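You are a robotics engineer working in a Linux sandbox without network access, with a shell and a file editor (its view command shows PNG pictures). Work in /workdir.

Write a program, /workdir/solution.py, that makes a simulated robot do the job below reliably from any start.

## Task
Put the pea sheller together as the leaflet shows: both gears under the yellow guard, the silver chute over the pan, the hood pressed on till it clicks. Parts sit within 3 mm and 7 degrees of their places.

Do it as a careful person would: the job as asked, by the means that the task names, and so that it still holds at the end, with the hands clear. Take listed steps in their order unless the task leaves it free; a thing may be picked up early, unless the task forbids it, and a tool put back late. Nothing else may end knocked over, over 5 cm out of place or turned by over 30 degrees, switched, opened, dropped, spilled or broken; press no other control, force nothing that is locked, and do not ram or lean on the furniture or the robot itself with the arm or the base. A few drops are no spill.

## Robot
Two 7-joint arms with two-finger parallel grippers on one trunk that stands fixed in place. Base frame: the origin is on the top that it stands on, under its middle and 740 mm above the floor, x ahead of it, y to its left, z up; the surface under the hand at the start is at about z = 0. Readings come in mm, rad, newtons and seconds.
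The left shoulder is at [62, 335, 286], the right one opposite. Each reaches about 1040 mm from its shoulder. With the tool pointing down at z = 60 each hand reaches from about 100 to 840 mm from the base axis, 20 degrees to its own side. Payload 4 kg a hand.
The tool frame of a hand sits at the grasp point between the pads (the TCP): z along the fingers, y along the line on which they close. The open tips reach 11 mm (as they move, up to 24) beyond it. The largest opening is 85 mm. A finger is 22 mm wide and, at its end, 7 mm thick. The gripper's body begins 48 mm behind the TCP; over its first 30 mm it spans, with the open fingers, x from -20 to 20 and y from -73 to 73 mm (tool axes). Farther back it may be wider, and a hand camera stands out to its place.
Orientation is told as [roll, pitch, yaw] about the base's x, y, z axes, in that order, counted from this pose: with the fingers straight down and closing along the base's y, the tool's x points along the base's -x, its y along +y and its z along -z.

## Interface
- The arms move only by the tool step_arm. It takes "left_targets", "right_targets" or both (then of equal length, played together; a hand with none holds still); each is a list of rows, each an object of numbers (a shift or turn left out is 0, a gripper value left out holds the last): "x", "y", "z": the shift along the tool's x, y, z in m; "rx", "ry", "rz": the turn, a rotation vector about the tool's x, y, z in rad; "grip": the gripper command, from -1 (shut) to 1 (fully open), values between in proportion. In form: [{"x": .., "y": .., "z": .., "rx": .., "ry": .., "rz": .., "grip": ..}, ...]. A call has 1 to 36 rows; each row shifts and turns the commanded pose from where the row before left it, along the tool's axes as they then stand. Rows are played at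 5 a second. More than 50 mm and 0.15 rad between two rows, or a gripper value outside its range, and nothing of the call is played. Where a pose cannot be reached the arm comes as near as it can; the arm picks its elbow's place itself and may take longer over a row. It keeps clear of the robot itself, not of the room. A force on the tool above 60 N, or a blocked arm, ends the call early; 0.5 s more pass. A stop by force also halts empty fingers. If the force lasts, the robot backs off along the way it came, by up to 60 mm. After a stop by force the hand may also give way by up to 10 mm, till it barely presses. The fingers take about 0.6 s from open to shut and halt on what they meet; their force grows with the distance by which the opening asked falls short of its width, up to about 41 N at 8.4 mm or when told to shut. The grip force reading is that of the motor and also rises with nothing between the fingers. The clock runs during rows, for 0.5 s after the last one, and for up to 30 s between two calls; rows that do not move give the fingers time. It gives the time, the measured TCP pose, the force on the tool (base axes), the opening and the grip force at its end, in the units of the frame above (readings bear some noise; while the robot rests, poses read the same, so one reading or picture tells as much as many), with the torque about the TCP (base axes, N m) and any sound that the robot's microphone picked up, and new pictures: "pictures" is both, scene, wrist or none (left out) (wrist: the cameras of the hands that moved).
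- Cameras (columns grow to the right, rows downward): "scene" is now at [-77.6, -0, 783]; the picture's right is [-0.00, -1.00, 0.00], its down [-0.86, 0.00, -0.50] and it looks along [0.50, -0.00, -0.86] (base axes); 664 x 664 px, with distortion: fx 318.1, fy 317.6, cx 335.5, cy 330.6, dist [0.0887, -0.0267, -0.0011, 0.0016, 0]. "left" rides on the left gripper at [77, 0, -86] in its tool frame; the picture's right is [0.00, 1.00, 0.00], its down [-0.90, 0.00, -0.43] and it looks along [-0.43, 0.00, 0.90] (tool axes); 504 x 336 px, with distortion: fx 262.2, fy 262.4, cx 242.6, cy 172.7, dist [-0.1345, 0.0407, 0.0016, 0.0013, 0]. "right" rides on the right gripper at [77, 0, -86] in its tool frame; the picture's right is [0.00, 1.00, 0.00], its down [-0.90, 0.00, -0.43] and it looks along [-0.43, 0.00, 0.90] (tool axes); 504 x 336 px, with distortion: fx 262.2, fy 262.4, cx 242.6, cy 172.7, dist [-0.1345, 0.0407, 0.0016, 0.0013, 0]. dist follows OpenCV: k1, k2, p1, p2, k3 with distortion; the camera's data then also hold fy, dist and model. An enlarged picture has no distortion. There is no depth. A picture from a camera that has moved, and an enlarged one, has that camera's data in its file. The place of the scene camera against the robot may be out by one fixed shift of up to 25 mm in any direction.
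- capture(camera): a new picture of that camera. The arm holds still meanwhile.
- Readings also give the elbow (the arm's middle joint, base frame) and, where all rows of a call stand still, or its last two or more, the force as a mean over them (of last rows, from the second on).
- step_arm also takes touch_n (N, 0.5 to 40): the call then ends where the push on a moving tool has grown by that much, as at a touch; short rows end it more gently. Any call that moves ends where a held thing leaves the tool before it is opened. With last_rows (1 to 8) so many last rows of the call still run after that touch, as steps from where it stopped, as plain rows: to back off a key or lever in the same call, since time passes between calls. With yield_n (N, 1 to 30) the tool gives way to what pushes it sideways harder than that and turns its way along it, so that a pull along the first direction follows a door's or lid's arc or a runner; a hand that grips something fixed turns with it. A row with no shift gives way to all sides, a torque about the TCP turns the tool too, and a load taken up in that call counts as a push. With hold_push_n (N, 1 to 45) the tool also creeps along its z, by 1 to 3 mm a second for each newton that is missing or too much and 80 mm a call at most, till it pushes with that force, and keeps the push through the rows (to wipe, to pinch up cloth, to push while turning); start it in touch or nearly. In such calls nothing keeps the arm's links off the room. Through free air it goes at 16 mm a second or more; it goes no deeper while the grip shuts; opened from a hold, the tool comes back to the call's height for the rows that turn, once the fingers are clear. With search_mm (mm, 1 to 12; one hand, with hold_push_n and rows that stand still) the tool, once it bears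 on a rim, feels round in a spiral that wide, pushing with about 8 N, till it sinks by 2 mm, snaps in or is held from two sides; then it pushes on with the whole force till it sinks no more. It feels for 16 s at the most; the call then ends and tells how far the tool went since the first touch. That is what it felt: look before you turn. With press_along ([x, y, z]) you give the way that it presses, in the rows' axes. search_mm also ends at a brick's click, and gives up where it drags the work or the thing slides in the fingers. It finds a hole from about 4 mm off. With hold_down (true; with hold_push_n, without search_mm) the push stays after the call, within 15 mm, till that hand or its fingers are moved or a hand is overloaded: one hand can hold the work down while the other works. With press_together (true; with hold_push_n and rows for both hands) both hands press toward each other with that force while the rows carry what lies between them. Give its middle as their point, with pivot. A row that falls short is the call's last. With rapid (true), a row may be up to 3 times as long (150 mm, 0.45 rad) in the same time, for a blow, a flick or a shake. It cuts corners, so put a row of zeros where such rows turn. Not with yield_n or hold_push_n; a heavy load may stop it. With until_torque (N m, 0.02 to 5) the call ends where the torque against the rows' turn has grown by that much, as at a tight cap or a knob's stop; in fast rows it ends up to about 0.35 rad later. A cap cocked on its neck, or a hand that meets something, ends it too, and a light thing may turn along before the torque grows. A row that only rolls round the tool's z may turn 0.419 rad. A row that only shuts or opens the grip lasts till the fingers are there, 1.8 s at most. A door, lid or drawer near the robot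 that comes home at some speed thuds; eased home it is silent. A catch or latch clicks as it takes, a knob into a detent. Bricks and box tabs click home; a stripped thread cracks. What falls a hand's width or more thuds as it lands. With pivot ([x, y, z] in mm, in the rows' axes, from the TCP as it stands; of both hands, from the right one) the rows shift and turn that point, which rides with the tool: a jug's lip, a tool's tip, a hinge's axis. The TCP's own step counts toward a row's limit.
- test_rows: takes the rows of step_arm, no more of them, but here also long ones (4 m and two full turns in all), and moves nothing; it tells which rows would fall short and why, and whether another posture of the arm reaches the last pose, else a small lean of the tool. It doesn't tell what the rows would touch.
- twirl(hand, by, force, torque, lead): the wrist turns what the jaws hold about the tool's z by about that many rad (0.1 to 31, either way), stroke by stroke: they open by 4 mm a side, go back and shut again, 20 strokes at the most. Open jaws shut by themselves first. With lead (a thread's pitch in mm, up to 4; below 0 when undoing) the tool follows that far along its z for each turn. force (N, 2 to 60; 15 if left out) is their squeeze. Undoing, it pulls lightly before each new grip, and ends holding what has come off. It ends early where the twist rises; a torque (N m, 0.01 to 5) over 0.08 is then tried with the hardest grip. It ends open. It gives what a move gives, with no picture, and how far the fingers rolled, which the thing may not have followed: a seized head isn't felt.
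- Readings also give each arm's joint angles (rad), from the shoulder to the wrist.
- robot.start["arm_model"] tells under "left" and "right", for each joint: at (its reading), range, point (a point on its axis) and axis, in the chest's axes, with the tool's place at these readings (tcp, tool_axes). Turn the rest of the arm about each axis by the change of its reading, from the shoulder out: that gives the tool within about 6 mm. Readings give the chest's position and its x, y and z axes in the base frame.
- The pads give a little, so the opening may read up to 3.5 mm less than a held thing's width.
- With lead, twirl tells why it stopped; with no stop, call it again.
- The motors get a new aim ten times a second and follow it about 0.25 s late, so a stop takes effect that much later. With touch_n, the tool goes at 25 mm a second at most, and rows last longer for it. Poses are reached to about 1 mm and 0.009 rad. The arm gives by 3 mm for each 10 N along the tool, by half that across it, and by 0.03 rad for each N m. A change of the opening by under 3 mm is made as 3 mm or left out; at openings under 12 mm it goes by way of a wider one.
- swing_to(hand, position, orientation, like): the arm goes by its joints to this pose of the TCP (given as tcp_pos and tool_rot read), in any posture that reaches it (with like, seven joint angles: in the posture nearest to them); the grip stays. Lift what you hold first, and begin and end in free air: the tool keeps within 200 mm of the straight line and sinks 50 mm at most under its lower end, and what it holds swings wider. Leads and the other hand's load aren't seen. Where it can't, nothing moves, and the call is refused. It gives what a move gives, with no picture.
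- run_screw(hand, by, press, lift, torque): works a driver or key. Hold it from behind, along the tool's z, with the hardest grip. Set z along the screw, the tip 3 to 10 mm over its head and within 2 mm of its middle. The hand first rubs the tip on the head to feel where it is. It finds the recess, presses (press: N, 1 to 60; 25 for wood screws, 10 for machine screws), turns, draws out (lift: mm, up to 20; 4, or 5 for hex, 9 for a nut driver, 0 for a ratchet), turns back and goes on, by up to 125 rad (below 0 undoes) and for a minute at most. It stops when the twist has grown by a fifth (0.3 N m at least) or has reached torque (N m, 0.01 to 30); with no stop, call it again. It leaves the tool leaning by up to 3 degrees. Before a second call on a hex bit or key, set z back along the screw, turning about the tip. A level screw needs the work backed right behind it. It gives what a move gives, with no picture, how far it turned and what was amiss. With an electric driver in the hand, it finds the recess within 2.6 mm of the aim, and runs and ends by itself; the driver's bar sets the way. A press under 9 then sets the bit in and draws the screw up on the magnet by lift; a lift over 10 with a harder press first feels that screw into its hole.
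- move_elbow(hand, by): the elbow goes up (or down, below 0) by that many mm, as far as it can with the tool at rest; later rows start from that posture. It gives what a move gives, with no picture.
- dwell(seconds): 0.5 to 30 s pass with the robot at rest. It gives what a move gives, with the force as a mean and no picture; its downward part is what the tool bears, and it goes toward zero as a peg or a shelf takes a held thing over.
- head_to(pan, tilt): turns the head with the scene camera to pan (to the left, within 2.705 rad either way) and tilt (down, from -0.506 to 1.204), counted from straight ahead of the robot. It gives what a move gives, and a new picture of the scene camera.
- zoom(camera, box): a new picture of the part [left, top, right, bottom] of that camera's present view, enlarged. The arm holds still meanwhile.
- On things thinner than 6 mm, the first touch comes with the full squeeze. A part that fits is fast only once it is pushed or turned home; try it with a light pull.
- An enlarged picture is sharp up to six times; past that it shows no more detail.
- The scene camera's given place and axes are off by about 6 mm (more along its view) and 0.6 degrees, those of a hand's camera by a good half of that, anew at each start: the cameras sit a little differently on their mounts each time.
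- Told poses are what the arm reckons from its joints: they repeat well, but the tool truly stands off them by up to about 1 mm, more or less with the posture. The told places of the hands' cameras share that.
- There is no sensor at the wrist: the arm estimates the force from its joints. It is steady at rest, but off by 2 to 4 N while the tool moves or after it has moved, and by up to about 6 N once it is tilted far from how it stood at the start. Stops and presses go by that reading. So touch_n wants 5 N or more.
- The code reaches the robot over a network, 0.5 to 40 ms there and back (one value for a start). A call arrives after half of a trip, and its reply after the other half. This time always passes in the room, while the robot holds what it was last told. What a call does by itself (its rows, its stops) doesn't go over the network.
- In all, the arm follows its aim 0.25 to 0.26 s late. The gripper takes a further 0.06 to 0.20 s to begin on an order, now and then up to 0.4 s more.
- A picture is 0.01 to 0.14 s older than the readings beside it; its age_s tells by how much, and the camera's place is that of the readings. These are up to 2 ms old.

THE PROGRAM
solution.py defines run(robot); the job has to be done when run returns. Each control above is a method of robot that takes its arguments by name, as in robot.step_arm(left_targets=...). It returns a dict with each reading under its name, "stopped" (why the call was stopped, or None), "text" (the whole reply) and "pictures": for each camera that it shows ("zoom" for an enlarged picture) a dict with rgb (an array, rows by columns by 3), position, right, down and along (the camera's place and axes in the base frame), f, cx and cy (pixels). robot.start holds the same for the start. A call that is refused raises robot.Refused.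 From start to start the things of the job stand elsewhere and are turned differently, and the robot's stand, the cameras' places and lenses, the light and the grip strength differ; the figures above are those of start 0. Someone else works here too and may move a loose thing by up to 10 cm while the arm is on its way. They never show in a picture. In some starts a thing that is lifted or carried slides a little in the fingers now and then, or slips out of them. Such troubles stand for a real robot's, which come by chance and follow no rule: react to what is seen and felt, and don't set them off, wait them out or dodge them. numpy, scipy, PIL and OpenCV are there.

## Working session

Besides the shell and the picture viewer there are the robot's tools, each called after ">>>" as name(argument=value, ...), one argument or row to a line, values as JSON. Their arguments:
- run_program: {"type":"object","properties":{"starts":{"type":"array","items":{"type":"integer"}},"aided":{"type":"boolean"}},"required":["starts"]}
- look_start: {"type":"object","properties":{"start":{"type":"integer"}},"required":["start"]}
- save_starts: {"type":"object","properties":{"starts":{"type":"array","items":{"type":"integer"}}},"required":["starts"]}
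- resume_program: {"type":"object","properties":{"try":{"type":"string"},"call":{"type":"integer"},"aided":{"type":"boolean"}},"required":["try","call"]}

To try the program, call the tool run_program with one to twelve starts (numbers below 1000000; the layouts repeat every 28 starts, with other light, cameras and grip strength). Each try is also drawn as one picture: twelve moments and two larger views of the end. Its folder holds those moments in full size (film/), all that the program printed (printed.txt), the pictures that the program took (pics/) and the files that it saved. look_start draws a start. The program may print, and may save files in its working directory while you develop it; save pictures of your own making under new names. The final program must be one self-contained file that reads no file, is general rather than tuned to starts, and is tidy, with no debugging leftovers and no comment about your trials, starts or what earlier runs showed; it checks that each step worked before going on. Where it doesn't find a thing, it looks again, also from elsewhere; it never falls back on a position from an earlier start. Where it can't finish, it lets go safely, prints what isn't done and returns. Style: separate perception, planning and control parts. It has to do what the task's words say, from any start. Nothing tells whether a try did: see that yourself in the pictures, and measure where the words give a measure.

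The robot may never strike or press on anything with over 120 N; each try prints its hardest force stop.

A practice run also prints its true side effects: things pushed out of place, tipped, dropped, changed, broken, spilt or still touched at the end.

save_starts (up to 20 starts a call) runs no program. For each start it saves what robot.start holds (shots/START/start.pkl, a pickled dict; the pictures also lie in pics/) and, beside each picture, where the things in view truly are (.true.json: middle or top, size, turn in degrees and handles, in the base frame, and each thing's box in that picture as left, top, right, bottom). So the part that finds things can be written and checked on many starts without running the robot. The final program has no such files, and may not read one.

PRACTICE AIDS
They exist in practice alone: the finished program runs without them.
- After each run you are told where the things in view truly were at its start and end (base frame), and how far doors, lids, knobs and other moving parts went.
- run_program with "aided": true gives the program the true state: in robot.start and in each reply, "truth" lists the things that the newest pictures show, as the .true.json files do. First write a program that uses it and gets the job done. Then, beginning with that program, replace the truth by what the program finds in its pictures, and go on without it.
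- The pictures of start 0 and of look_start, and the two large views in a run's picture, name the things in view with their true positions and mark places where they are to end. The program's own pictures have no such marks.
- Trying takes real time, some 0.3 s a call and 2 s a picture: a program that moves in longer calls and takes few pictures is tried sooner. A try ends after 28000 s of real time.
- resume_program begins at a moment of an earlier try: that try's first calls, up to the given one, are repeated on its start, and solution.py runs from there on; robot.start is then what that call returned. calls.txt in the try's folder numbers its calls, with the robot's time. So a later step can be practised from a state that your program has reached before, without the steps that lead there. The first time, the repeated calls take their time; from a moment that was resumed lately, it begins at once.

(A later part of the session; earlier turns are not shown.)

```bash
cd /workdir; cat src/40_planning.py
```

```text
# =============================================================================================
# Planning: the arms' geometry, grasps and routes
# =============================================================================================

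HANDS = ('left', 'right')
TOOL_DOWN = np.diag([-1., 1., -1.])
LIMB_RADIUS = 48.0


@functools.cache
def draw_limb(length):
    angles = np.arange(8) * np.pi / 4
    return Shape([Prism(2, np.c_[np.cos(angles), np.sin(angles)] * (LIMB_RADIUS + 3), -40, length + 40)], 40)


class Chain:
    """The joints of one arm, from the robot's own model of it."""

    def __init__(self, model, chest):
        self.zero, self.limits = np.array(model['at']), np.array(model['range'])
        self.points, self.axes = apply(chest, model['point']), unit(np.array(model['axis']) @ chest[:3, :3].T)
        self.tool = chest @ pose(model['tcp'], Rotation.from_matrix(np.transpose(model['tool_axes'])).as_matrix())
        self.cross = np.array([np.cross(np.eye(3), axis) for axis in self.axes])
        self.shoulder = np.r_[self.points[0, :2], self.points[1, 2]]
        self.side = np.sign(self.shoulder[1])
        self.wrist = apply(inverse(self.tool), self.points[5])
        self.span = np.linalg.norm(np.diff(self.points[[1, 3, 5]], axis=0), axis=1).sum()
        self._postures = {}

    def forward(self, joints):
        """The tool's pose, and a point and the direction of each joint's axis."""
        angles = (joints - self.zero)[:, None, None]
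        links = np.tile(np.eye(4), (7, 1, 1))
        links[:, :3, :3] += np.sin(angles) * self.cross + (1 - np.cos(angles)) * self.cross @ self.cross
        links[:, :3, 3] = self.points - np.einsum('nij,nj->ni', links[:, :3, :3], self.points)
        for k in range(1, 7):
            links[k] = links[k - 1] @ links[k]
        points = np.einsum('nij,nj->ni', links[:, :3, :3], self.points) + links[:, :3, 3]
        return links[6] @ self.tool, points, np.einsum('nij,nj->ni', links[:, :3, :3], self.axes)

    def follow(self, joints, goal):
        """The joints after a short move to a pose, made with the least motion as the robot makes it;
        None if the pose is out of reach that way."""
        for _ in range(25):
            tool, points, axes = self.forward(joints)
            error = np.r_[(goal[:3, 3] - tool[:3, 3]) / 1000, cv2.Rodrigues(goal[:3, :3] @ tool[:3, :3].T)[0][:, 0]]
            if np.abs(error).max() < 5e-4:
                return joints
            jacobian = np.vstack([np.cross(axes, tool[:3, 3] - points).T / 1000, axes.T])
            for _ in range(2):
                step = jacobian.T @ np.linalg.solve(jacobian @ jacobian.T + 2e-5 * np.eye(6), error)
                stopped = np.where(step > 0, joints >= self.limits[:, 1], joints <= self.limits[:, 0])
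                if not stopped.any():
                    break
                jacobian[:, stopped] = 0
            joints = np.clip(joints + step * min(1, .12 / np.abs(step).max()), *self.limits.T)
        return None

    def bearing(self, point):
        """The angle from straight ahead at which a point lies from the shoulder, toward the other arm."""
        return -self.side * np.arctan2(*(point - self.shoulder)[1::-1])

    def posture(self, tool):
        """Joints, elbow up, that hold the hand at about a pose, however it is rolled; None if there are none."""
        key = (*np.round(tool[:3, 3] / 15), *np.round(tool[:3, 2] * 12))
        if key not in self._postures:
            plain = np.array([self.bearing(apply(tool, self.wrist)), .6, 0, 1.5, 0, 1, 0])
            axes = self.forward(plain)[0][:3, :3]
            self._postures[key] = self.follow(plain, pose(tool[:3, 3], rotation_between(axes[:, 2], tool[:3, 2]) @ axes))
        return self._postures[key]

    def roll_after(self, joints, spin, goal):
        """About where the last joint stands once the hand has gone to a goal, spinning so far about the upright."""
        swing = self.bearing(apply(goal, self.wrist)) - self.bearing(self.skeleton(joints)[3])
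        return joints[6] - swing - self.side * spin

    def slack(self, joints):
        """How far the joint that is nearest to its end still is from it."""
        return np.min(np.abs(joints[:, None] - self.limits))

    def skeleton(self, joints):
        """Foot, shoulder, elbow, wrist and the back of the hand."""
        tool, points, _ = self.forward(joints)
        return np.array([self.shoulder * (1, 1, 0), self.shoulder, points[3], points[5], apply(tool, -180 * Z)])

    def bodies(self, joints, width, blur):
        """The whole arm with its hand."""
        bones = self.skeleton(joints)
        limbs = [Body(draw_limb(round(np.linalg.norm(b - a), -1)), pose(a, rotation_between(Z, unit(b - a))), blur)
                 for a, b in zip(bones, bones[1:])]
        return limbs + [Body(draw_hand(round(width)), self.forward(joints)[0], blur)]


def thing_at(kind, at):
    return Thing(kind.shape, at, kind=kind)


def footprint(body):
    """The corners of the patch of table that a body covers."""
    corners = apply(body.pose, body.shape.verts)[:, :2]
    return list(corners[ConvexHull(corners).vertices])


def depth_within(sides, points):
    """How far the points lie inside a convex outline on the table."""
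    return -np.max(points[:, :2] @ sides[:, :2].T + sides[:, 2], axis=1)


class Bench:
    """What is known of the table and of the things on it."""

    def __init__(self, arms):
        self.frame = None
        self.loose, self.seated = [], []
        self.ground = []        # the corners of the frame and of the places from which parts were taken
        self.taken = []         # those parts, as they lay
        self._feet = [arm.chain.shoulder[:2] for arm in arms] + [np.array([-30, 0])]
        self._air = [point[:2] for arm in arms for joints in (arm.joints, arm.ready)
                     for point in arm.chain.skeleton(joints)]
        self._outlines = {}

    def outlines(self):
        """The outline of what is known to be table, and that of the space which is known to be free of walls."""
        key = (len(self.ground), *self.loose)
        if key not in self._outlines:
            used = self.ground + [corner for thing in self.loose if thing.kind is not LEAFLET
                                  for corner in footprint(thing)]
            around = [corner + 35 * way[:2] for corner in used for way in (X, -X, Y, -Y)]
            table = self._feet + used + [leaflet.centre[:2] for leaflet in self.known(LEAFLET)]
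            self._outlines = {key: (ConvexHull(table).equations, ConvexHull(self._air + around).equations)}
        return self._outlines[key]

    def within_table(self, points):
        return depth_within(self.outlines()[0], points)

    def overhang(self, points):
        return -depth_within(self.outlines()[1], points).min()

    def bodies(self, but=None):
        return [body for body in (self.frame, *self.loose, *self.seated) if body not in (None, but)]

    def add(self, kind, at):
        self.loose.append(thing_at(kind, at))

    def take(self, thing):
        self.loose.remove(thing)
        self.taken.append(thing)
        self.ground += footprint(thing)

    def known(self, kind):
        return [thing for thing in self.loose if thing.kind is kind]

    def missing(self, kind):
        return kind.count - sum(thing.kind is kind for thing in self.loose + self.seated)

    def seat(self, step):
        return self.frame.pose @ pose(step.seat)

    def sitter(self, step):
        """The thing in a step's seat, or None."""
        return next((thing for thing in self.seated if gap_between(thing.pose, self.seat(step)) < 1), None)

    def unseat(self, step, at):
        self.seated.remove(self.sitter(step))
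        self.add(step.kind, at)

    def on_board(self, points):
        local, board = apply(inverse(self.frame.pose), points), FRAME.shape
        return np.all((local[..., :2] > board.lo[:2]) & (local[..., :2] < board.hi[:2]), axis=-1)


@dataclass(eq=False)
class Grasp:
    pinch: Pinch
    closing: np.ndarray     # the tool's pose in the part's axes as the jaws begin to close
    held: np.ndarray        # the same once the part has turned square with the pads
    cost: float


@dataclass(eq=False)
class Laying:
    """A way to lay a held part down."""
    down: np.ndarray        # the side on which it comes to rest
    rest: np.ndarray        # its pose then
    release: np.ndarray     # its pose when it is let go, from which it may tip over into the other
    cost: float

    def moved(self, by):
        return replace(self, rest=by @ self.rest, release=by @ self.release)


@dataclass(eq=False)
class Load:
    kind: Kind
    grip: np.ndarray        # the part's pose in the tool's axes
    width: float


@dataclass(eq=False)
class Transfer:
    """How to bring a thing to its seat or, where that can't be done at once, to a better place on the table."""
    arm: object
    thing: Thing
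    grasp: Grasp
    opening: float
    path: list              # from where the hand is to where it looks at the thing
    lift: list              # the shifts by which it is raised from where it lies
    target: np.ndarray      # its pose when it is let go
    laying: Laying          # None if that is in its seat


def lean_of(tool):
    return np.arccos(np.clip(-tool[2, 2], -1, 1))


def height_of(tool, width):
    """How high above the table the hand's lowest point is."""
    return tool[2, 3] + np.min(draw_hand(round(width)).verts @ tool[2, :3])


def manner_of(grasp):
    """How the hand is turned against the part, roughly."""
    return tuple(np.round(grasp.closing[:3, :3], 1).flat)


def either_way(amounts):
    return dict.fromkeys(sign * amount for amount in amounts for sign in SIDES)


def bites(kind, pinch, held):
    """Whether both pads get enough of a part."""
    x, y, z = apply(inverse(held), kind.shape.skin).T
    covered = (np.abs(x) < 11) & (z < tip_reach(pinch.width) - .5)
    least = 18 / (2 * kind.shape.step) ** 2
    return all(np.sum(covered & (side * y > pinch.width / 2 - 2)) > least for side in SIDES)


@functools.cache
def grasps_of(kind, down):
    """All grasps of a part that lies with that side down, the easiest first."""
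    down, grasps = np.array(down), []
    floor = np.max(kind.shape.verts @ down)
    for pinch in kind.pinches:
        cant = abs(pinch.axis @ down)
        if cant > .85:
            continue
        point = np.array(pinch.point, float)
        sink = unit(down - pinch.axis * (pinch.axis @ down))
        depths = list(dict.fromkeys(min(depth, floor - point @ down - 3.2) for depth in pinch.depths))
        for side, tilt, depth, slide in itertools.product(SIDES, np.radians(np.arange(-66, 67, 11)), depths,
                                                          either_way(pinch.slides)):
            across = side * pinch.axis
            ahead = np.cross(across, sink)
            along = sink * np.cos(tilt) + ahead * np.sin(tilt)
            tips = sink * (depth - 11 * abs(np.sin(tilt))) + ahead * (slide + 7 * np.sin(tilt))
            tips = point + (along * depth if pinch.radial else tips)
            held = pose(tips - along * tip_reach(pinch.width), np.c_[np.cross(across, along), across, along])
            cost = pinch.cost + 2 * cant + 1.2 * abs(tilt) + .35 * depths.index(depth) + .3 * np.sqrt(abs(slide))
            if height_of(kind.resting(down, 0, 0, 0) @ held, pinch.width) > 1.5 and bites(kind, pinch, held):
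                grasps += [Grasp(pinch, turned_about(held, point, down * skew), held, cost + 3 * abs(skew))
                           for skew in either_way(pinch.skews)]
    return sorted(grasps, key=lambda grasp: grasp.cost)


def layings(kind, held, width, most_fall):
    """The ways to lay down a part that is held so, with its middle over the origin. Where the hand would have to
    lean far the part is let go tilted, and where the hand can't get low enough it falls a little."""
    for down, rest in kind.rests:
        tool, release = rest @ held, rest
        way, tilt = unit(tool[:3, 2] * (1, 1, 0)), 0
        if .5 < lean_of(tool) < 2 and len(kind.downs) > 2:
            edge, limit = kind.tipping(rest, way)
            tilt = max(0, min(lean_of(tool) - .5, limit - .35))
            release = turned_about(rest, edge, np.cross(Z, way) * tilt)
        tool = release @ held
        fall = max(0, 2 - height_of(tool, width))
        if lean_of(tool) < 1.2 and fall < most_fall:
            cost = 2 * lean_of(tool) ** 2 + 2 * abs(tool[2, 1]) + tilt + .3 * fall - 8 * kind.readiness(down)
            yield Laying(down, rest, shifted(release, Z * fall), cost)


@functools.cache
def layings_after(kind, down, grasp):
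    """The ways to lay a part down again after a grasp, with the same side down or with a readier one."""
    return [laying for laying in layings(kind, grasp.held, grasp.pinch.width, 3.5)
            if laying.down @ down > .99 or kind.readiness(laying.down) > kind.readiness(np.array(down)) + .3]


@functools.cache
def handiest(kind, down):
    """The few grasps, each with the hand turned differently, that best help a part on."""
    moves = sorted(((grasp.cost + laying.cost, grasp) for grasp in grasps_of(kind, down)
                    for laying in layings_after(kind, down, grasp)), key=lambda move: move[0])
    best = {}
    for cost, grasp in moves:
        if cost < moves[0][0] + 1:
            best.setdefault(manner_of(grasp), grasp)
    return list(best.values())[:4]


def spin_between(a, b):
    """The turn about the upright that takes one pose nearest to the other."""
    change = b[:3, :3] @ a[:3, :3].T
    return np.arctan2(change[1, 0] - change[0, 1], change[0, 0] + change[1, 1])


def backed(tool, distance):
    return tool @ pose(-distance * Z)


def between(start, goal, longest, widest=.14):
    """Poses along the straight way to the goal, no more than so far and so wide apart."""
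    count = int(np.ceil(max(1, gap_between(start, goal) / longest, angle_between(start, goal) / widest)))
    return [part_way(start, goal, share) for share in np.arange(1, count + 1) / count]


def crossing(corners, start, goal, spin):
    """Waypoints along a line through the corners, on which the tool spins about the upright as it tilts."""
    tilt = rotvec_of(start[:3, :3].T @ turn(-Z * spin) @ goal[:3, :3])
    lengths = np.cumsum(np.r_[0, np.linalg.norm(np.diff(corners, axis=0), axis=1) + 1])
    knots = lengths / lengths[-1]
    count = max(1, int(np.ceil((abs(spin) + np.linalg.norm(tilt)) / .8)))
    return [pose([np.interp(share, knots, column) for column in np.transpose(corners)],
                 turn(Z * spin * share) @ start[:3, :3] @ turn(tilt * share))
            for share in np.unique(np.round(np.r_[knots, np.arange(count) / count], 3))]


@functools.cache
def feelers(shape, most):
    """Points that stand for a shape in tests for collisions."""
    return np.vstack([shape.verts, thinned(shape.points, most), thinned(shape.skin, most)])


def hand_points(width, load, most):
< truncated lines 337-389 >
...nd angle_between(start, goal) < .5:
            end = self.trace(arm, joints, [start, goal], obstacles, width, None, 1)
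            if end is not None:
                yield [goal], end
        hang = max(-np.min(hand_points(width, load, 150) @ tool[2, :3]) for tool in (start, goal))
        spin = spin_between(start, goal)
        spins = sorted((spin, spin - np.copysign(2 * np.pi, spin)),
                       key=lambda turning: abs(arm.chain.roll_after(joints, turning, goal)) // 2.8 + abs(turning) / 7)
        for turning, detour, height in itertools.product(spins, (False, True), (105, 172, 290, 45)):
            if abs(arm.chain.roll_after(joints, turning, goal)) > 3.9:
                continue
            up, over = (shifted(tool, Z * max(0, height + hang - tool[2, 3])) for tool in (start, goal))
            hub = np.r_[350, .3 * arm.chain.shoulder[1], max(up[2, 3], over[2, 3])]
            across = crossing([up[:3, 3]] + [hub] * detour + [over[:3, 3]], start, goal, turning)
            end = self.trace(arm, joints, [start, up], obstacles)
            if end is not None:
                end = self.trace(arm, end, across, obstacles, width, load, 15)
            if end is not None:
                end = self.trace(arm, end, [over, goal], obstacles, width, load, 2)
            if end is not None and np.all(np.abs(end[::2]) < arm.chain.limits[::2, 1] - .15):
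                yield across + [goal], end

    def route(self, arm, goal):
        """A way from where the hand is to a pose, or None."""
        obstacles = self.obstacles(arm, parked=False)
        for path, _ in self.routes(arm, arm.joints, arm.tool, goal, obstacles, arm.width, arm.load):
            if self.confirm(arm, path):
                return path
        return None

    def way_back(self, arm):
        """A way home that begins by going back along the hand's trail, raised clear of things; or None."""
        obstacles, path, joints = self.obstacles(arm, parked=False), [arm.tool], arm.joints
        for past in arm.trail[::-1][:20]:
            for raised in (shifted(past, Z * rise) for rise in (0, 30, 70, 130)):
                end = self.trace(arm, joints, [path[-1], raised], obstacles, arm.width, arm.load, 8)
                if end is not None:
                    path, joints = path + [raised], end
                    for onward, _ in self.routes(arm, joints, raised, arm.home, obstacles, arm.width, arm.load):
                        if self.confirm(arm, path[1:] + onward):
                            return path[1:] + onward
                    break
        return None

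    def way_out(self, arm):
        """A straight way to where the joints can swing freely back to their usual posture, or None."""
        obstacles = self.obstacles(arm, parked=False)
        for rise, share in itertools.product((220, 140, 70, 0), (0, .3)):
            up = shifted(arm.tool, Z * rise)
            path = [up, shifted(up, (arm.home - up)[:3, 3] * share)]
            joints = self.trace(arm, arm.joints, [arm.tool] + path, obstacles)
            if joints is not None and self.confirm(arm, path) and all(
                    self.limbs_clear(arm, posture, obstacles)
                    and self.hand_clearance(arm.chain.forward(posture)[0], arm.width, obstacles, arm.load, 150) > 15
                    for posture in np.linspace(joints, arm.ready, 25)):
                return path
        return None

    @staticmethod
    def strain(arm, tool):
        """A cost for a pose that rises toward the ends of the arm's reach."""
        reach = np.linalg.norm(apply(tool, arm.chain.wrist) - arm.chain.shoulder)
        if not 258 < reach < arm.chain.span - 8:
            return np.inf
        return reach / 1500 + max(0, 310 - reach) / 100 + max(0, reach - arm.chain.span + 50) / 40

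    def opening_for(self, arm, thing, grasp):
        """How wide to open for a grasp, or None if there is no room for it."""
        obstacles = self.obstacles(arm, thing)
        tool, width = thing.pose @ grasp.closing, grasp.pinch.width
        if not self.can_hold(arm, tool, obstacles):
            return None
        obstacles.append(arm.foot)
        askew = angle_between(grasp.closing, grasp.held)
        if self.hand_clearance(tool, width, obstacles) < 1.5:
            return None
        if askew > .05:
            squared = apply(tool @ inverse(grasp.held), feelers(thing.shape, 150))
            if min(body.clearance(squared) for body in obstacles) < 2:
                return None
        for spare, margin in ((22, 2.5), (14, 2.5), (8, 1.5)):
            opening = min(85, width + spare + 40 * askew)
            ways = (tool, backed(tool, 25), backed(tool, 55), shifted(tool, 30 * Z), shifted(tool, 70 * Z))
            if (self.hand_clearance(tool, opening, [thing]) > 1.5
                    and all(self.hand_clearance(at, opening, obstacles) > margin for at in ways)):
                return opening
        return None

    def picks(self, things):
        """All grasps of these things that are within reach, with their costs."""
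        for thing in things:
            down, thing.pose = thing.kind.down_of(thing.pose)
            for grasp, arm in itertools.product(grasps_of(thing.kind, tuple(down)), self.arms):
                tool = thing.pose @ grasp.closing
                cost = grasp.cost + self.strain(arm, tool) + .08 * abs(spin_between(arm.tool, tool))
                if cost < np.inf:
                    at_hand = gap_between(arm.tool, backed(tool, LOOK_BACK)) < 30
                    yield cost - .4 * at_hand, arm, thing, grasp

    def seat_poses(self, step):
        return [self.bench.seat(step) @ way for way in step.turns]

    def can_seat(self, arm, step, target, held, width, margin=1.9):
        """Whether the hand has room to set a part at its seat and to let go of it."""
        tool = shifted(target @ held, Z * step.drop)
        obstacles = [self.bench.frame, *self.bench.seated]
        return (self.strain(arm, tool) < np.inf
                and all(self.hand_clearance(shifted(tool, Z * up), width + spare, obstacles) > margin
                        for up, spare in ((0, 0), (0, 8), (12, 8), (30, 8))))

    def lift(self, tool, load, obstacles):
        """Shifts that raise a load clear: straight up or, from under an overhang, sideways first; or None."""
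        def clearance(shift):
            return self.hand_clearance(shifted(tool, shift), load.width, obstacles, load, 300)
        least = min(1, clearance(5 * Z)) - 1
        for reach, angle in [(0, 0), *itertools.product((15, 35), np.arange(8) * np.pi / 4)]:
            aside = turn(Z * angle) @ (reach, 0, 5)
            if all(clearance(aside + Z * rise) > least + reach / 15 for rise in (0, 20, 40, 65, 90)):
                return [5 * Z, aside] * bool(reach) + [aside + 20 * Z]
        return None

    def carry(self, arm, thing, grasp, opening, target, hover, laying=None):
        """A transfer by this grasp, if the arm can make all of it."""
        tool, load = thing.pose @ grasp.closing, Load(thing.kind, inverse(grasp.held), grasp.pinch.width)
        end, others = target @ grasp.held, self.obstacles(arm, thing)
        lift = self.can_hold(arm, end, others) and self.lift(tool, load, others)
        if not lift:
            return None
        look, lifted, above = backed(tool, LOOK_BACK), shifted(tool, lift[-1]), shifted(end, Z * hover)
        for path, joints in itertools.islice(self.routes(arm, arm.joints, arm.tool, look, others + [thing], opening), 2):
            joints = self.trace(arm, joints, [look, tool, lifted], others)
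            if joints is None:
                continue
            for onward, last in itertools.islice(self.routes(arm, joints, lifted, above, others, load.width, load), 2):
                if (self.trace(arm, last, [above, end], others) is not None
                        and self.confirm(arm, path + [tool] + onward + [end])):
                    return Transfer(arm, thing, grasp, opening, path, lift, target, laying)
        return None

    def first_of(self, options, attempt):
        """What 'attempt' makes of the cheapest option that has room at both ends. An option is a cost, an arm, a
        thing, a grasp and an aim; after one has failed, those that only hold the part a little differently are left."""
        opening_for, failed = functools.cache(self.opening_for), set()
        for _, arm, thing, grasp, aim in sorted(options, key=lambda option: option[0]):
            manner = (arm, thing, id(getattr(aim, 'rest', aim)), manner_of(grasp))
            opening = manner not in failed and opening_for(arm, thing, grasp)
            transfer = opening and attempt(arm, thing, grasp, opening, aim)
            if transfer:
                return transfer
            if opening and transfer is None:
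                failed.add(manner)
        return None

    def direct(self, step, picks):
        """A transfer straight into the frame."""
        def attempt(arm, thing, grasp, opening, target):
            return (self.can_seat(arm, step, target, grasp.held, grasp.pinch.width)
                    and self.carry(arm, thing, grasp, opening, target, step.mouth + HOVER - step.seat[2]))
        options = []
        for (cost, arm, thing, grasp), target in itertools.product(picks, self.seat_poses(step)):
            tool = target @ grasp.held
            if lean_of(tool) < step.lean:
                cost += lean_of(tool) + self.strain(arm, tool) + .08 * abs(spin_between(thing.pose @ grasp.held, tool))
                options += [(cost, arm, thing, grasp, target)] * int(cost < np.inf)
        return self.first_of(options, attempt)

    def can_take(self, kind, down, at, obstacles):
        """Whether a part that lies at a pose has plenty of room for one of its handiest grasps."""
        tools = [(at @ grasp.held, min(85, grasp.pinch.width + 30)) for grasp in handiest(kind, tuple(down))]
        return any(self.hand_clearance(shifted(tool, 6 * Z), width, obstacles, most=150) > 7
                   and any(self.strain(arm, tool) < .6 and self.can_hold(arm, tool, [self.bench.frame])
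                           for arm in self.arms) for tool, width in tools)

    def spots(self, arm, load, laying, near, but=None, away_from=None):
        """That way to lay a load down, moved to each free place on the table where the hand can do so and the part
        can be taken again, unlike any where it has lain before. The roomy places come first."""
        kind, held, width = load.kind, inverse(load.grip), min(85, load.width + 20)
        grid = np.stack(np.meshgrid(np.arange(140, 720, 35), np.arange(-600, 500, 35)), axis=-1).reshape(-1, 2)
        reach = np.min([np.linalg.norm(grid - other.chain.shoulder[:2], axis=1) for other in self.arms], axis=0)
        grid = grid[(self.bench.within_table(grid) > 15) & (reach > 270) & (reach < 650)]
        if away_from:
            grid = grid[np.linalg.norm(grid - away_from.centre[:2], axis=1) > ELBOW_ROOM + kind.shape.radius]
        others = self.obstacles(arm, but)
        obstacles = others + [arm.foot]
        former = [thing.pose for thing in self.bench.taken + [but] if thing and thing.kind is kind]
        for room, (x, y) in itertools.product((18, 6), grid[np.argsort(np.linalg.norm(grid - near[:2, 3], axis=1))]):
            if min(body.clearance(np.array([(x, y, 10.)]), 18) for body in obstacles) < room:
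                continue
            spots = [laying.moved(planar(x, y, yaw)) for yaw in np.arange(12) * np.pi / 6]
            for spot in sorted(spots, key=lambda spot: angle_between(spot.release @ held, near)):
                points, tool = apply(spot.rest, feelers(kind.shape, 150)), spot.release @ held
                if (self.strain(arm, tool) < .6 and self.bench.within_table(points).min() > room - 18
                        and all(gap_between(spot.rest, at) > 60 or angle_between(spot.rest, at) > .7 for at in former)
                        and self.can_hold(arm, tool, others)
                        and min(body.clearance(points) for body in obstacles) > room
                        and self.hand_clearance(backed(tool, 30), width, obstacles, most=150) > room / 2
                        and self.hand_clearance(shifted(tool, 4 * Z), width, obstacles, most=150) > 3
                        and self.can_take(kind, spot.down, spot.rest, obstacles)):
                    yield spot

    def indirect(self, picks, away_from=None):
        """A transfer to a place on the table from which the part is easier to take, turned upright if it isn't."""
        def attempt(arm, thing, grasp, opening, laying):
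            load = Load(thing.kind, inverse(grasp.held), grasp.pinch.width)
            spots = self.spots(arm, load, laying, thing.pose @ grasp.closing, thing, away_from)
            transfers = (self.carry(arm, thing, grasp, opening, spot.release, 25, spot)
                         for spot in itertools.islice(spots, 0, 12, 3))
            return next(filter(None, transfers), None)
        options = []
        for thing, group in itertools.groupby(picks, lambda pick: pick[2]):
            down = tuple(thing.kind.down_of(thing.pose)[0])
            options += [(cost + laying.cost, arm, thing, grasp, laying) for cost, arm, _, grasp in group
                        for laying in layings_after(thing.kind, down, grasp)]
        return self.first_of(options, attempt)

    def way_down(self, arm):
        """A way for a hand to lay down what it holds, or None."""
        load = arm.load
        ways = layings(load.kind, inverse(load.grip), load.width, 20)
        for laying in sorted(ways, key=lambda laying: laying.cost):
            for spot in itertools.islice(self.spots(arm, load, laying, arm.tool), 0, 60, 3):
                if self.route(arm, shifted(spot.release @ inverse(load.grip), 25 * Z)):
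                    return spot
        return None

    def transfer(self, step, things):
        picks = list(self.picks(things))
        return self.direct(step, picks) or self.indirect(picks)

    def clearing(self, thing, neighbours):
        """A transfer that takes one of these neighbours away from a thing that is hemmed in, the nearest first."""
        points = apply(thing.pose, feelers(thing.shape, 150))
        for other in sorted(neighbours, key=lambda other: np.linalg.norm(points - other.centre, axis=1).min()):
            transfer = self.indirect(self.picks([other]), thing)
            if transfer:
                return transfer
        return None

    @staticmethod
    def lookouts(arm, target, distance, bearings):
        """Poses from which the hand's camera looks at a point, turned by these angles from its shoulder's line."""
        toward = np.arctan2(*(target - arm.chain.shoulder)[1::-1])
        for bearing, tilt in bearings:
            tool = pose(rotation=turn(Z * (toward + bearing * arm.chain.side)) @ TOOL_DOWN @ turn(Y * tilt))
            yield shifted(tool, target - apply(tool @ arm.mount, distance * Z))
```

```bash
cd /workdir; sed -n 334,392p src/40_planning.py; cat src/50_control.py
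```

```text
def hand_points(width, load, most):
    points = feelers(draw_hand(round(width)), most)
    return np.vstack([points, apply(load.grip, feelers(load.kind.shape, most))]) if load else points


LOOK_BACK = 90.0        # how far short of a grasp the hand stops to look
ELBOW_ROOM = 130.0      # from how far off a neighbour may be in the way of a grasp
HOVER = 14.0            # how far above the mouth of its seat a part is looked at


class Planner:
    """Finds grasps and routes that keep clear of all that is known. 'confirm' asks the robot about a path."""

    def __init__(self, arms, bench, confirm):
        self.arms, self.bench, self.confirm = arms, bench, confirm

    def obstacles(self, arm, but=None, parked=True):
        """All that an arm has to keep clear of, with the other arm parked or where it now is."""
        other, = (other for other in self.arms if other is not arm)
        return self.bench.bodies(but) + (other.parked if parked else other.bodies()) + [Body(HEAD_POST, np.eye(4))]

    @staticmethod
    def hand_clearance(tool, width, obstacles, load=None, most=1500):
        points = apply(tool, hand_points(width, load, most))
        lo, hi = points.min(0), points.max(0)
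        return min([lo[2], 20.0] + [body.clearance(points) for body in obstacles if body.near(lo - 20, hi + 20)])

    def limbs_clear(self, arm, joints, obstacles):
        bones = arm.chain.skeleton(joints)[1:]
        balls = np.vstack([np.linspace(a, b, 8) for a, b in zip(bones, bones[1:])])[2:]
        lo, hi = balls.min(0) - 80, balls.max(0) + 80
        overhang = self.bench.overhang(bones)
        return (lo[2] > -15 and (overhang < 70 or overhang < self.bench.overhang(arm.chain.skeleton(arm.joints)) + 10)
                and all(body.clearance(balls, LIMB_RADIUS) > 8 for body in obstacles if body.near(lo, hi)))

    def can_hold(self, arm, tool, obstacles):
        """Whether the arm, elbow up, has room to hold its hand at a pose."""
        joints = arm.chain.posture(tool)
        return joints is not None and self.limbs_clear(arm, joints, obstacles)

    def trace(self, arm, joints, waypoints, obstacles, width=None, load=None, margin=0.0):
        """The joints after a path, or None if it is out of reach or blocked. Without a width the hand isn't tested."""
        for start, goal in zip(waypoints, waypoints[1:]):
            for tool in between(start, goal, 30, .15):
                slack, joints = arm.chain.slack(joints), arm.chain.follow(joints, tool)
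                if joints is None or arm.chain.slack(joints) < .03 < slack or not self.limbs_clear(arm, joints, obstacles):
                    return None
                if width is not None and self.hand_clearance(tool, width, obstacles + [arm.foot], load, 150) < margin:
                    return None
        return joints

    def routes(self, arm, joints, start, goal, obstacles, width, load=None):
        """Ways through free air, each with the joints at its end: up, across and down, the lowest first."""
        if gap_between(start, goal) < 45 and angle_between(start, goal) < .5:
            end = self.trace(arm, joints, [start, goal], obstacles, width, None, 1)
            if end is not None:
                yield [goal], end


# =============================================================================================
# Control: the arms and the cameras
# =============================================================================================

def tool_pose(position, angles):
    return pose(position, Rotation.from_euler('xyz', angles).as_matrix() @ TOOL_DOWN)


def camera_pose(picture):
    axes = np.c_[picture['right'], picture['down'], picture['along']]
    return pose(picture['position'], Rotation.from_matrix(axes).as_matrix())


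class Arm:
    """One arm: what was last read of it, and what it holds."""

    def __init__(self, name, start):
        self.name = name
        self.chain = Chain(start['arm_model'][name], pose(start['chest position'], np.transpose(start['chest axes'])))
        self.ready = np.array([.1, .1, 0, 1.1, 0, 1.65, 1.57])
        self.home = self.chain.forward(self.ready)[0]
        self.parked = self.chain.bodies(self.ready, 85, 8)
        self.foot = self.parked[0]
        self.load = None
        self.trail = []             # the waypoints that the hand has passed since it was last at home
        self.bias = np.zeros(3)     # from where the joints say that the tool is, to where it is
        self.read(start)
        self.aim = self.tool
        self.mount = inverse(self.tool) @ camera_pose(start['pictures'][name])

    def read(self, reply):
        self.tool = tool_pose(self.bias + reply[f'{self.name}_tcp_pos'], reply[f'{self.name}_tool_rot'])
        self.joints = np.array(reply[f'{self.name}_joint angles'], float)
        self.width = float(np.clip(reply[f'{self.name}_gripper_width'], 0, 85))
        self.force = np.array(reply[f'{self.name}_force'], float)
        self._bodies = None

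    def sent_to(self, aim):
        """Keep track of the commanded pose, from which rows count. It isn't told, but each call ends close to it."""
        close = gap_between(aim, self.tool) < 2.5 and angle_between(aim, self.tool) < .025
        self.aim = part_way(aim, self.tool, .15 if close else 1)

    def correct(self, shift):
        """From now on, take the tool to be that far across the table from where it was thought to be."""
        shift = shift * (1, 1, 0)
        self.bias, self.tool, self.aim = self.bias + shift, shifted(self.tool, shift), shifted(self.aim, shift)

    @property
    def at_home(self):
        return gap_between(self.tool, self.home) < 15

    def bodies(self):
        self._bodies = self._bodies or self.chain.bodies(self.joints, self.width, 8)
        return self._bodies

    def hand(self):
        return Body(draw_hand(round(self.load.width if self.load else self.width)), self.tool, .8)

    def held(self):
        return Body(self.load.kind.shape, self.tool @ self.load.grip, 1)


class Rig:
    """The robot's controls, in poses instead of rows."""

    def __init__(self, robot):
        self.robot = robot
        self.arms = [Arm(name, robot.start) for name in HANDS]
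        self.heard = ''

    def call(self, control, **arguments):
        reply = getattr(self.robot, control)(**arguments)
        for arm in self.arms:
            if f'{arm.name}_tcp_pos' in reply:
                arm.read(reply)
        self.heard += str(reply.get('heard') or '')
        return reply

    @staticmethod
    def rows(start, poses):
        steps = [inverse(a) @ b for a, b in zip([start] + poses, poses)]
        return [dict(zip(('x', 'y', 'z', 'rx', 'ry', 'rz'), map(float, np.r_[step[:3, 3] / 1000, rotvec_of(step)])))
                for step in steps]

    def reaches(self, arm, waypoints):
        """Whether the robot says that the arm can follow a path once the other one is parked."""
        try:
            reply = self.robot.test_rows(**{f'{arm.name}_targets': self.rows(arm.aim, waypoints[:36])})
        except self.robot.Refused:
            return False
        in_the_way = 'other arm' in reply['text'] and not all(other.at_home for other in self.arms if other is not arm)
        return in_the_way or 'fall short' not in reply['text']

    def play(self, arm, poses, **options):
        """Go through the poses, one a row; whether that ended unhindered."""
        for first in range(0, len(poses), 36):
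            batch = poses[first:first + 36]
            stopped = self.call('step_arm', **{f'{arm.name}_targets': self.rows(arm.aim, batch)}, **options)['stopped']
            arm.sent_to(arm.tool if stopped else batch[-1])
            if stopped:
                return False
        return True

    def travel(self, arm, waypoints, stride=47):
        """Go along straight lines through free air, halting at corners; whether the hand got there."""
        poses, ends = [], [arm.aim] + waypoints
        arm.trail = ends[:-1] if arm.at_home else arm.trail + ends[:-1]
        for index, (start, goal) in enumerate(zip(ends, waypoints)):
            if gap_between(start, goal) > .02 or angle_between(start, goal) > .001:
                poses += between(start, goal, stride)
                onward = ends[min(index + 2, len(waypoints))] - goal
                if gap_between(start, goal) > 8 and unit((goal - start)[:3, 3]) @ unit(onward[:3, 3]) < .8:
                    poses.append(goal)
        return (self.play(arm, poses or waypoints[-1:])
                and gap_between(arm.tool, waypoints[-1]) < 6 and angle_between(arm.tool, waypoints[-1]) < .05)

    def settle(self, arm):
        """Swing the joints back to their usual posture, with the hand at home."""
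        angles = Rotation.from_matrix(arm.home[:3, :3] @ TOOL_DOWN.T).as_euler('xyz')
        with contextlib.suppress(self.robot.Refused):
            self.call('swing_to', hand=arm.name, position=(arm.home[:3, 3] - arm.bias).tolist(),
                      orientation=angles.tolist(), like=arm.ready.tolist())
            arm.sent_to(arm.home)

    def feel(self, arm, goal, stride, touch):
        """Go slowly to a pose, and stop if the push on the tool grows by 'touch' newtons."""
        return self.play(arm, between(arm.aim, goal, stride), touch_n=touch)

    def set_jaws(self, arm, width):
        self.call('step_arm', **{f'{arm.name}_targets': [{'grip': float(np.clip(width / 42.5 - 1, -1, 1))}]})

    def open_to(self, arm, width):
        if abs(arm.width - width) > 3:
            self.set_jaws(arm, width)

    def probe(self, arm):
        """With a part caught on a rim, feel round in a spiral until it sinks."""
        self.call('step_arm', **{f'{arm.name}_targets': [{'z': 0.0}] * 5}, hold_push_n=12, search_mm=4,
                  press_along=(-arm.tool[2, :3]).tolist())
        arm.sent_to(arm.tool)

    def press(self, arm, newtons):
        """Push along the tool with that force. The arm gives, so the commanded pose then lies well past the tool."""
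        self.call('step_arm', **{f'{arm.name}_targets': [{'z': 0.0}] * 12}, hold_push_n=newtons)
        arm.sent_to(arm.tool)

    def heard_click(self):
        return 'click' in self.heard or 'snap' in self.heard


class Cameras:
    """Takes enlarged pictures, with each camera's pose corrected by what has been learnt of its error."""

    def __init__(self, rig, bench):
        self.rig, self.bench = rig, bench
        self.lenses = rig.robot.start['pictures']
        self.errors = {name: np.eye(4) for name in self.lenses}

    def frame_of(self, name, camera, points):
        """The box in a camera's plain picture that holds these points."""
        lens = self.lenses[name]
        local = apply(inverse(camera @ self.errors[name]), points)
        flat = np.clip(local[:, :2] / np.maximum(local[:, 2:], 1), -1.1, 1.1)
        squared = np.sum(flat ** 2, axis=1, keepdims=True)
        first, second = lens.get('dist', (0, 0))[:2]
        pixels = flat * (1 + first * squared + second * squared ** 2) * lens['f'] + (lens['cx'], lens['cy'])
        size = np.array(lens['rgb'].shape[1::-1])
        lo, hi = np.clip(pixels.min(0), 0, size), np.clip(pixels.max(0), 0, size)
        extent = size * np.clip(np.max((hi - lo) / size), .22, 1)
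        corner = np.clip((lo + hi - extent) / 2, 0, size - extent)
        return corner, extent

    def take(self, name, corner, extent, hiders):
        size = np.tile(self.lenses[name]['rgb'].shape[1::-1], 2)
        frame = np.clip(np.r_[corner, corner + extent], 0, size)
        picture = self.rig.call('zoom', camera=name, box=[int(side) for side in frame])['pictures']['zoom']
        bias = sum(arm.bias for arm in self.rig.arms if arm.name == name)
        return View(picture['rgb'], picture['f'], (picture['cx'], picture['cy']),
                    shifted(camera_pose(picture), bias) @ self.errors[name], hiders)

    def tiled(self, name, corner, extent, hiders):
        return stitched([self.take(name, corner + extent / 2 * np.array(tile) - 4, extent / 2 + 8, hiders)
                         for tile in itertools.product((0, 1), repeat=2)])

    def robot_bodies(self, but=None):
        return [Body(HEAD_POST, np.eye(4), 4)] + [body for arm in self.rig.arms if arm is not but for body in arm.bodies()]

    def overview(self):
        """The whole table, as the scene camera sees it."""
        corners = np.array([(x, y, 0) for x in (-40, 1090) for y in (-560, 520)])
        return self.tiled('scene', *self.frame_of('scene', camera_pose(self.lenses['scene']), corners), self.robot_bodies())

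    def all_round(self, arm):
        """All that a hand's camera sees."""
        size = np.array(self.lenses[arm.name]['rgb'].shape[1::-1])
        return self.tiled(arm.name, np.zeros(2), size, self.robot_bodies(arm) + [arm.foot, arm.hand()])

    def close_up(self, arm, points, margin, but=None):
        """The space round these points, as a hand's camera sees it."""
        around = (np.asarray(points)[:, None] + margin * np.vstack([np.eye(3), -np.eye(3)])).reshape(-1, 3)
        hiders = [arm.hand(), Body(HEAD_POST, np.eye(4), 2), arm.foot, *self.bench.bodies(but)]
        return self.take(arm.name, *self.frame_of(arm.name, arm.tool @ arm.mount, around), hiders)
```

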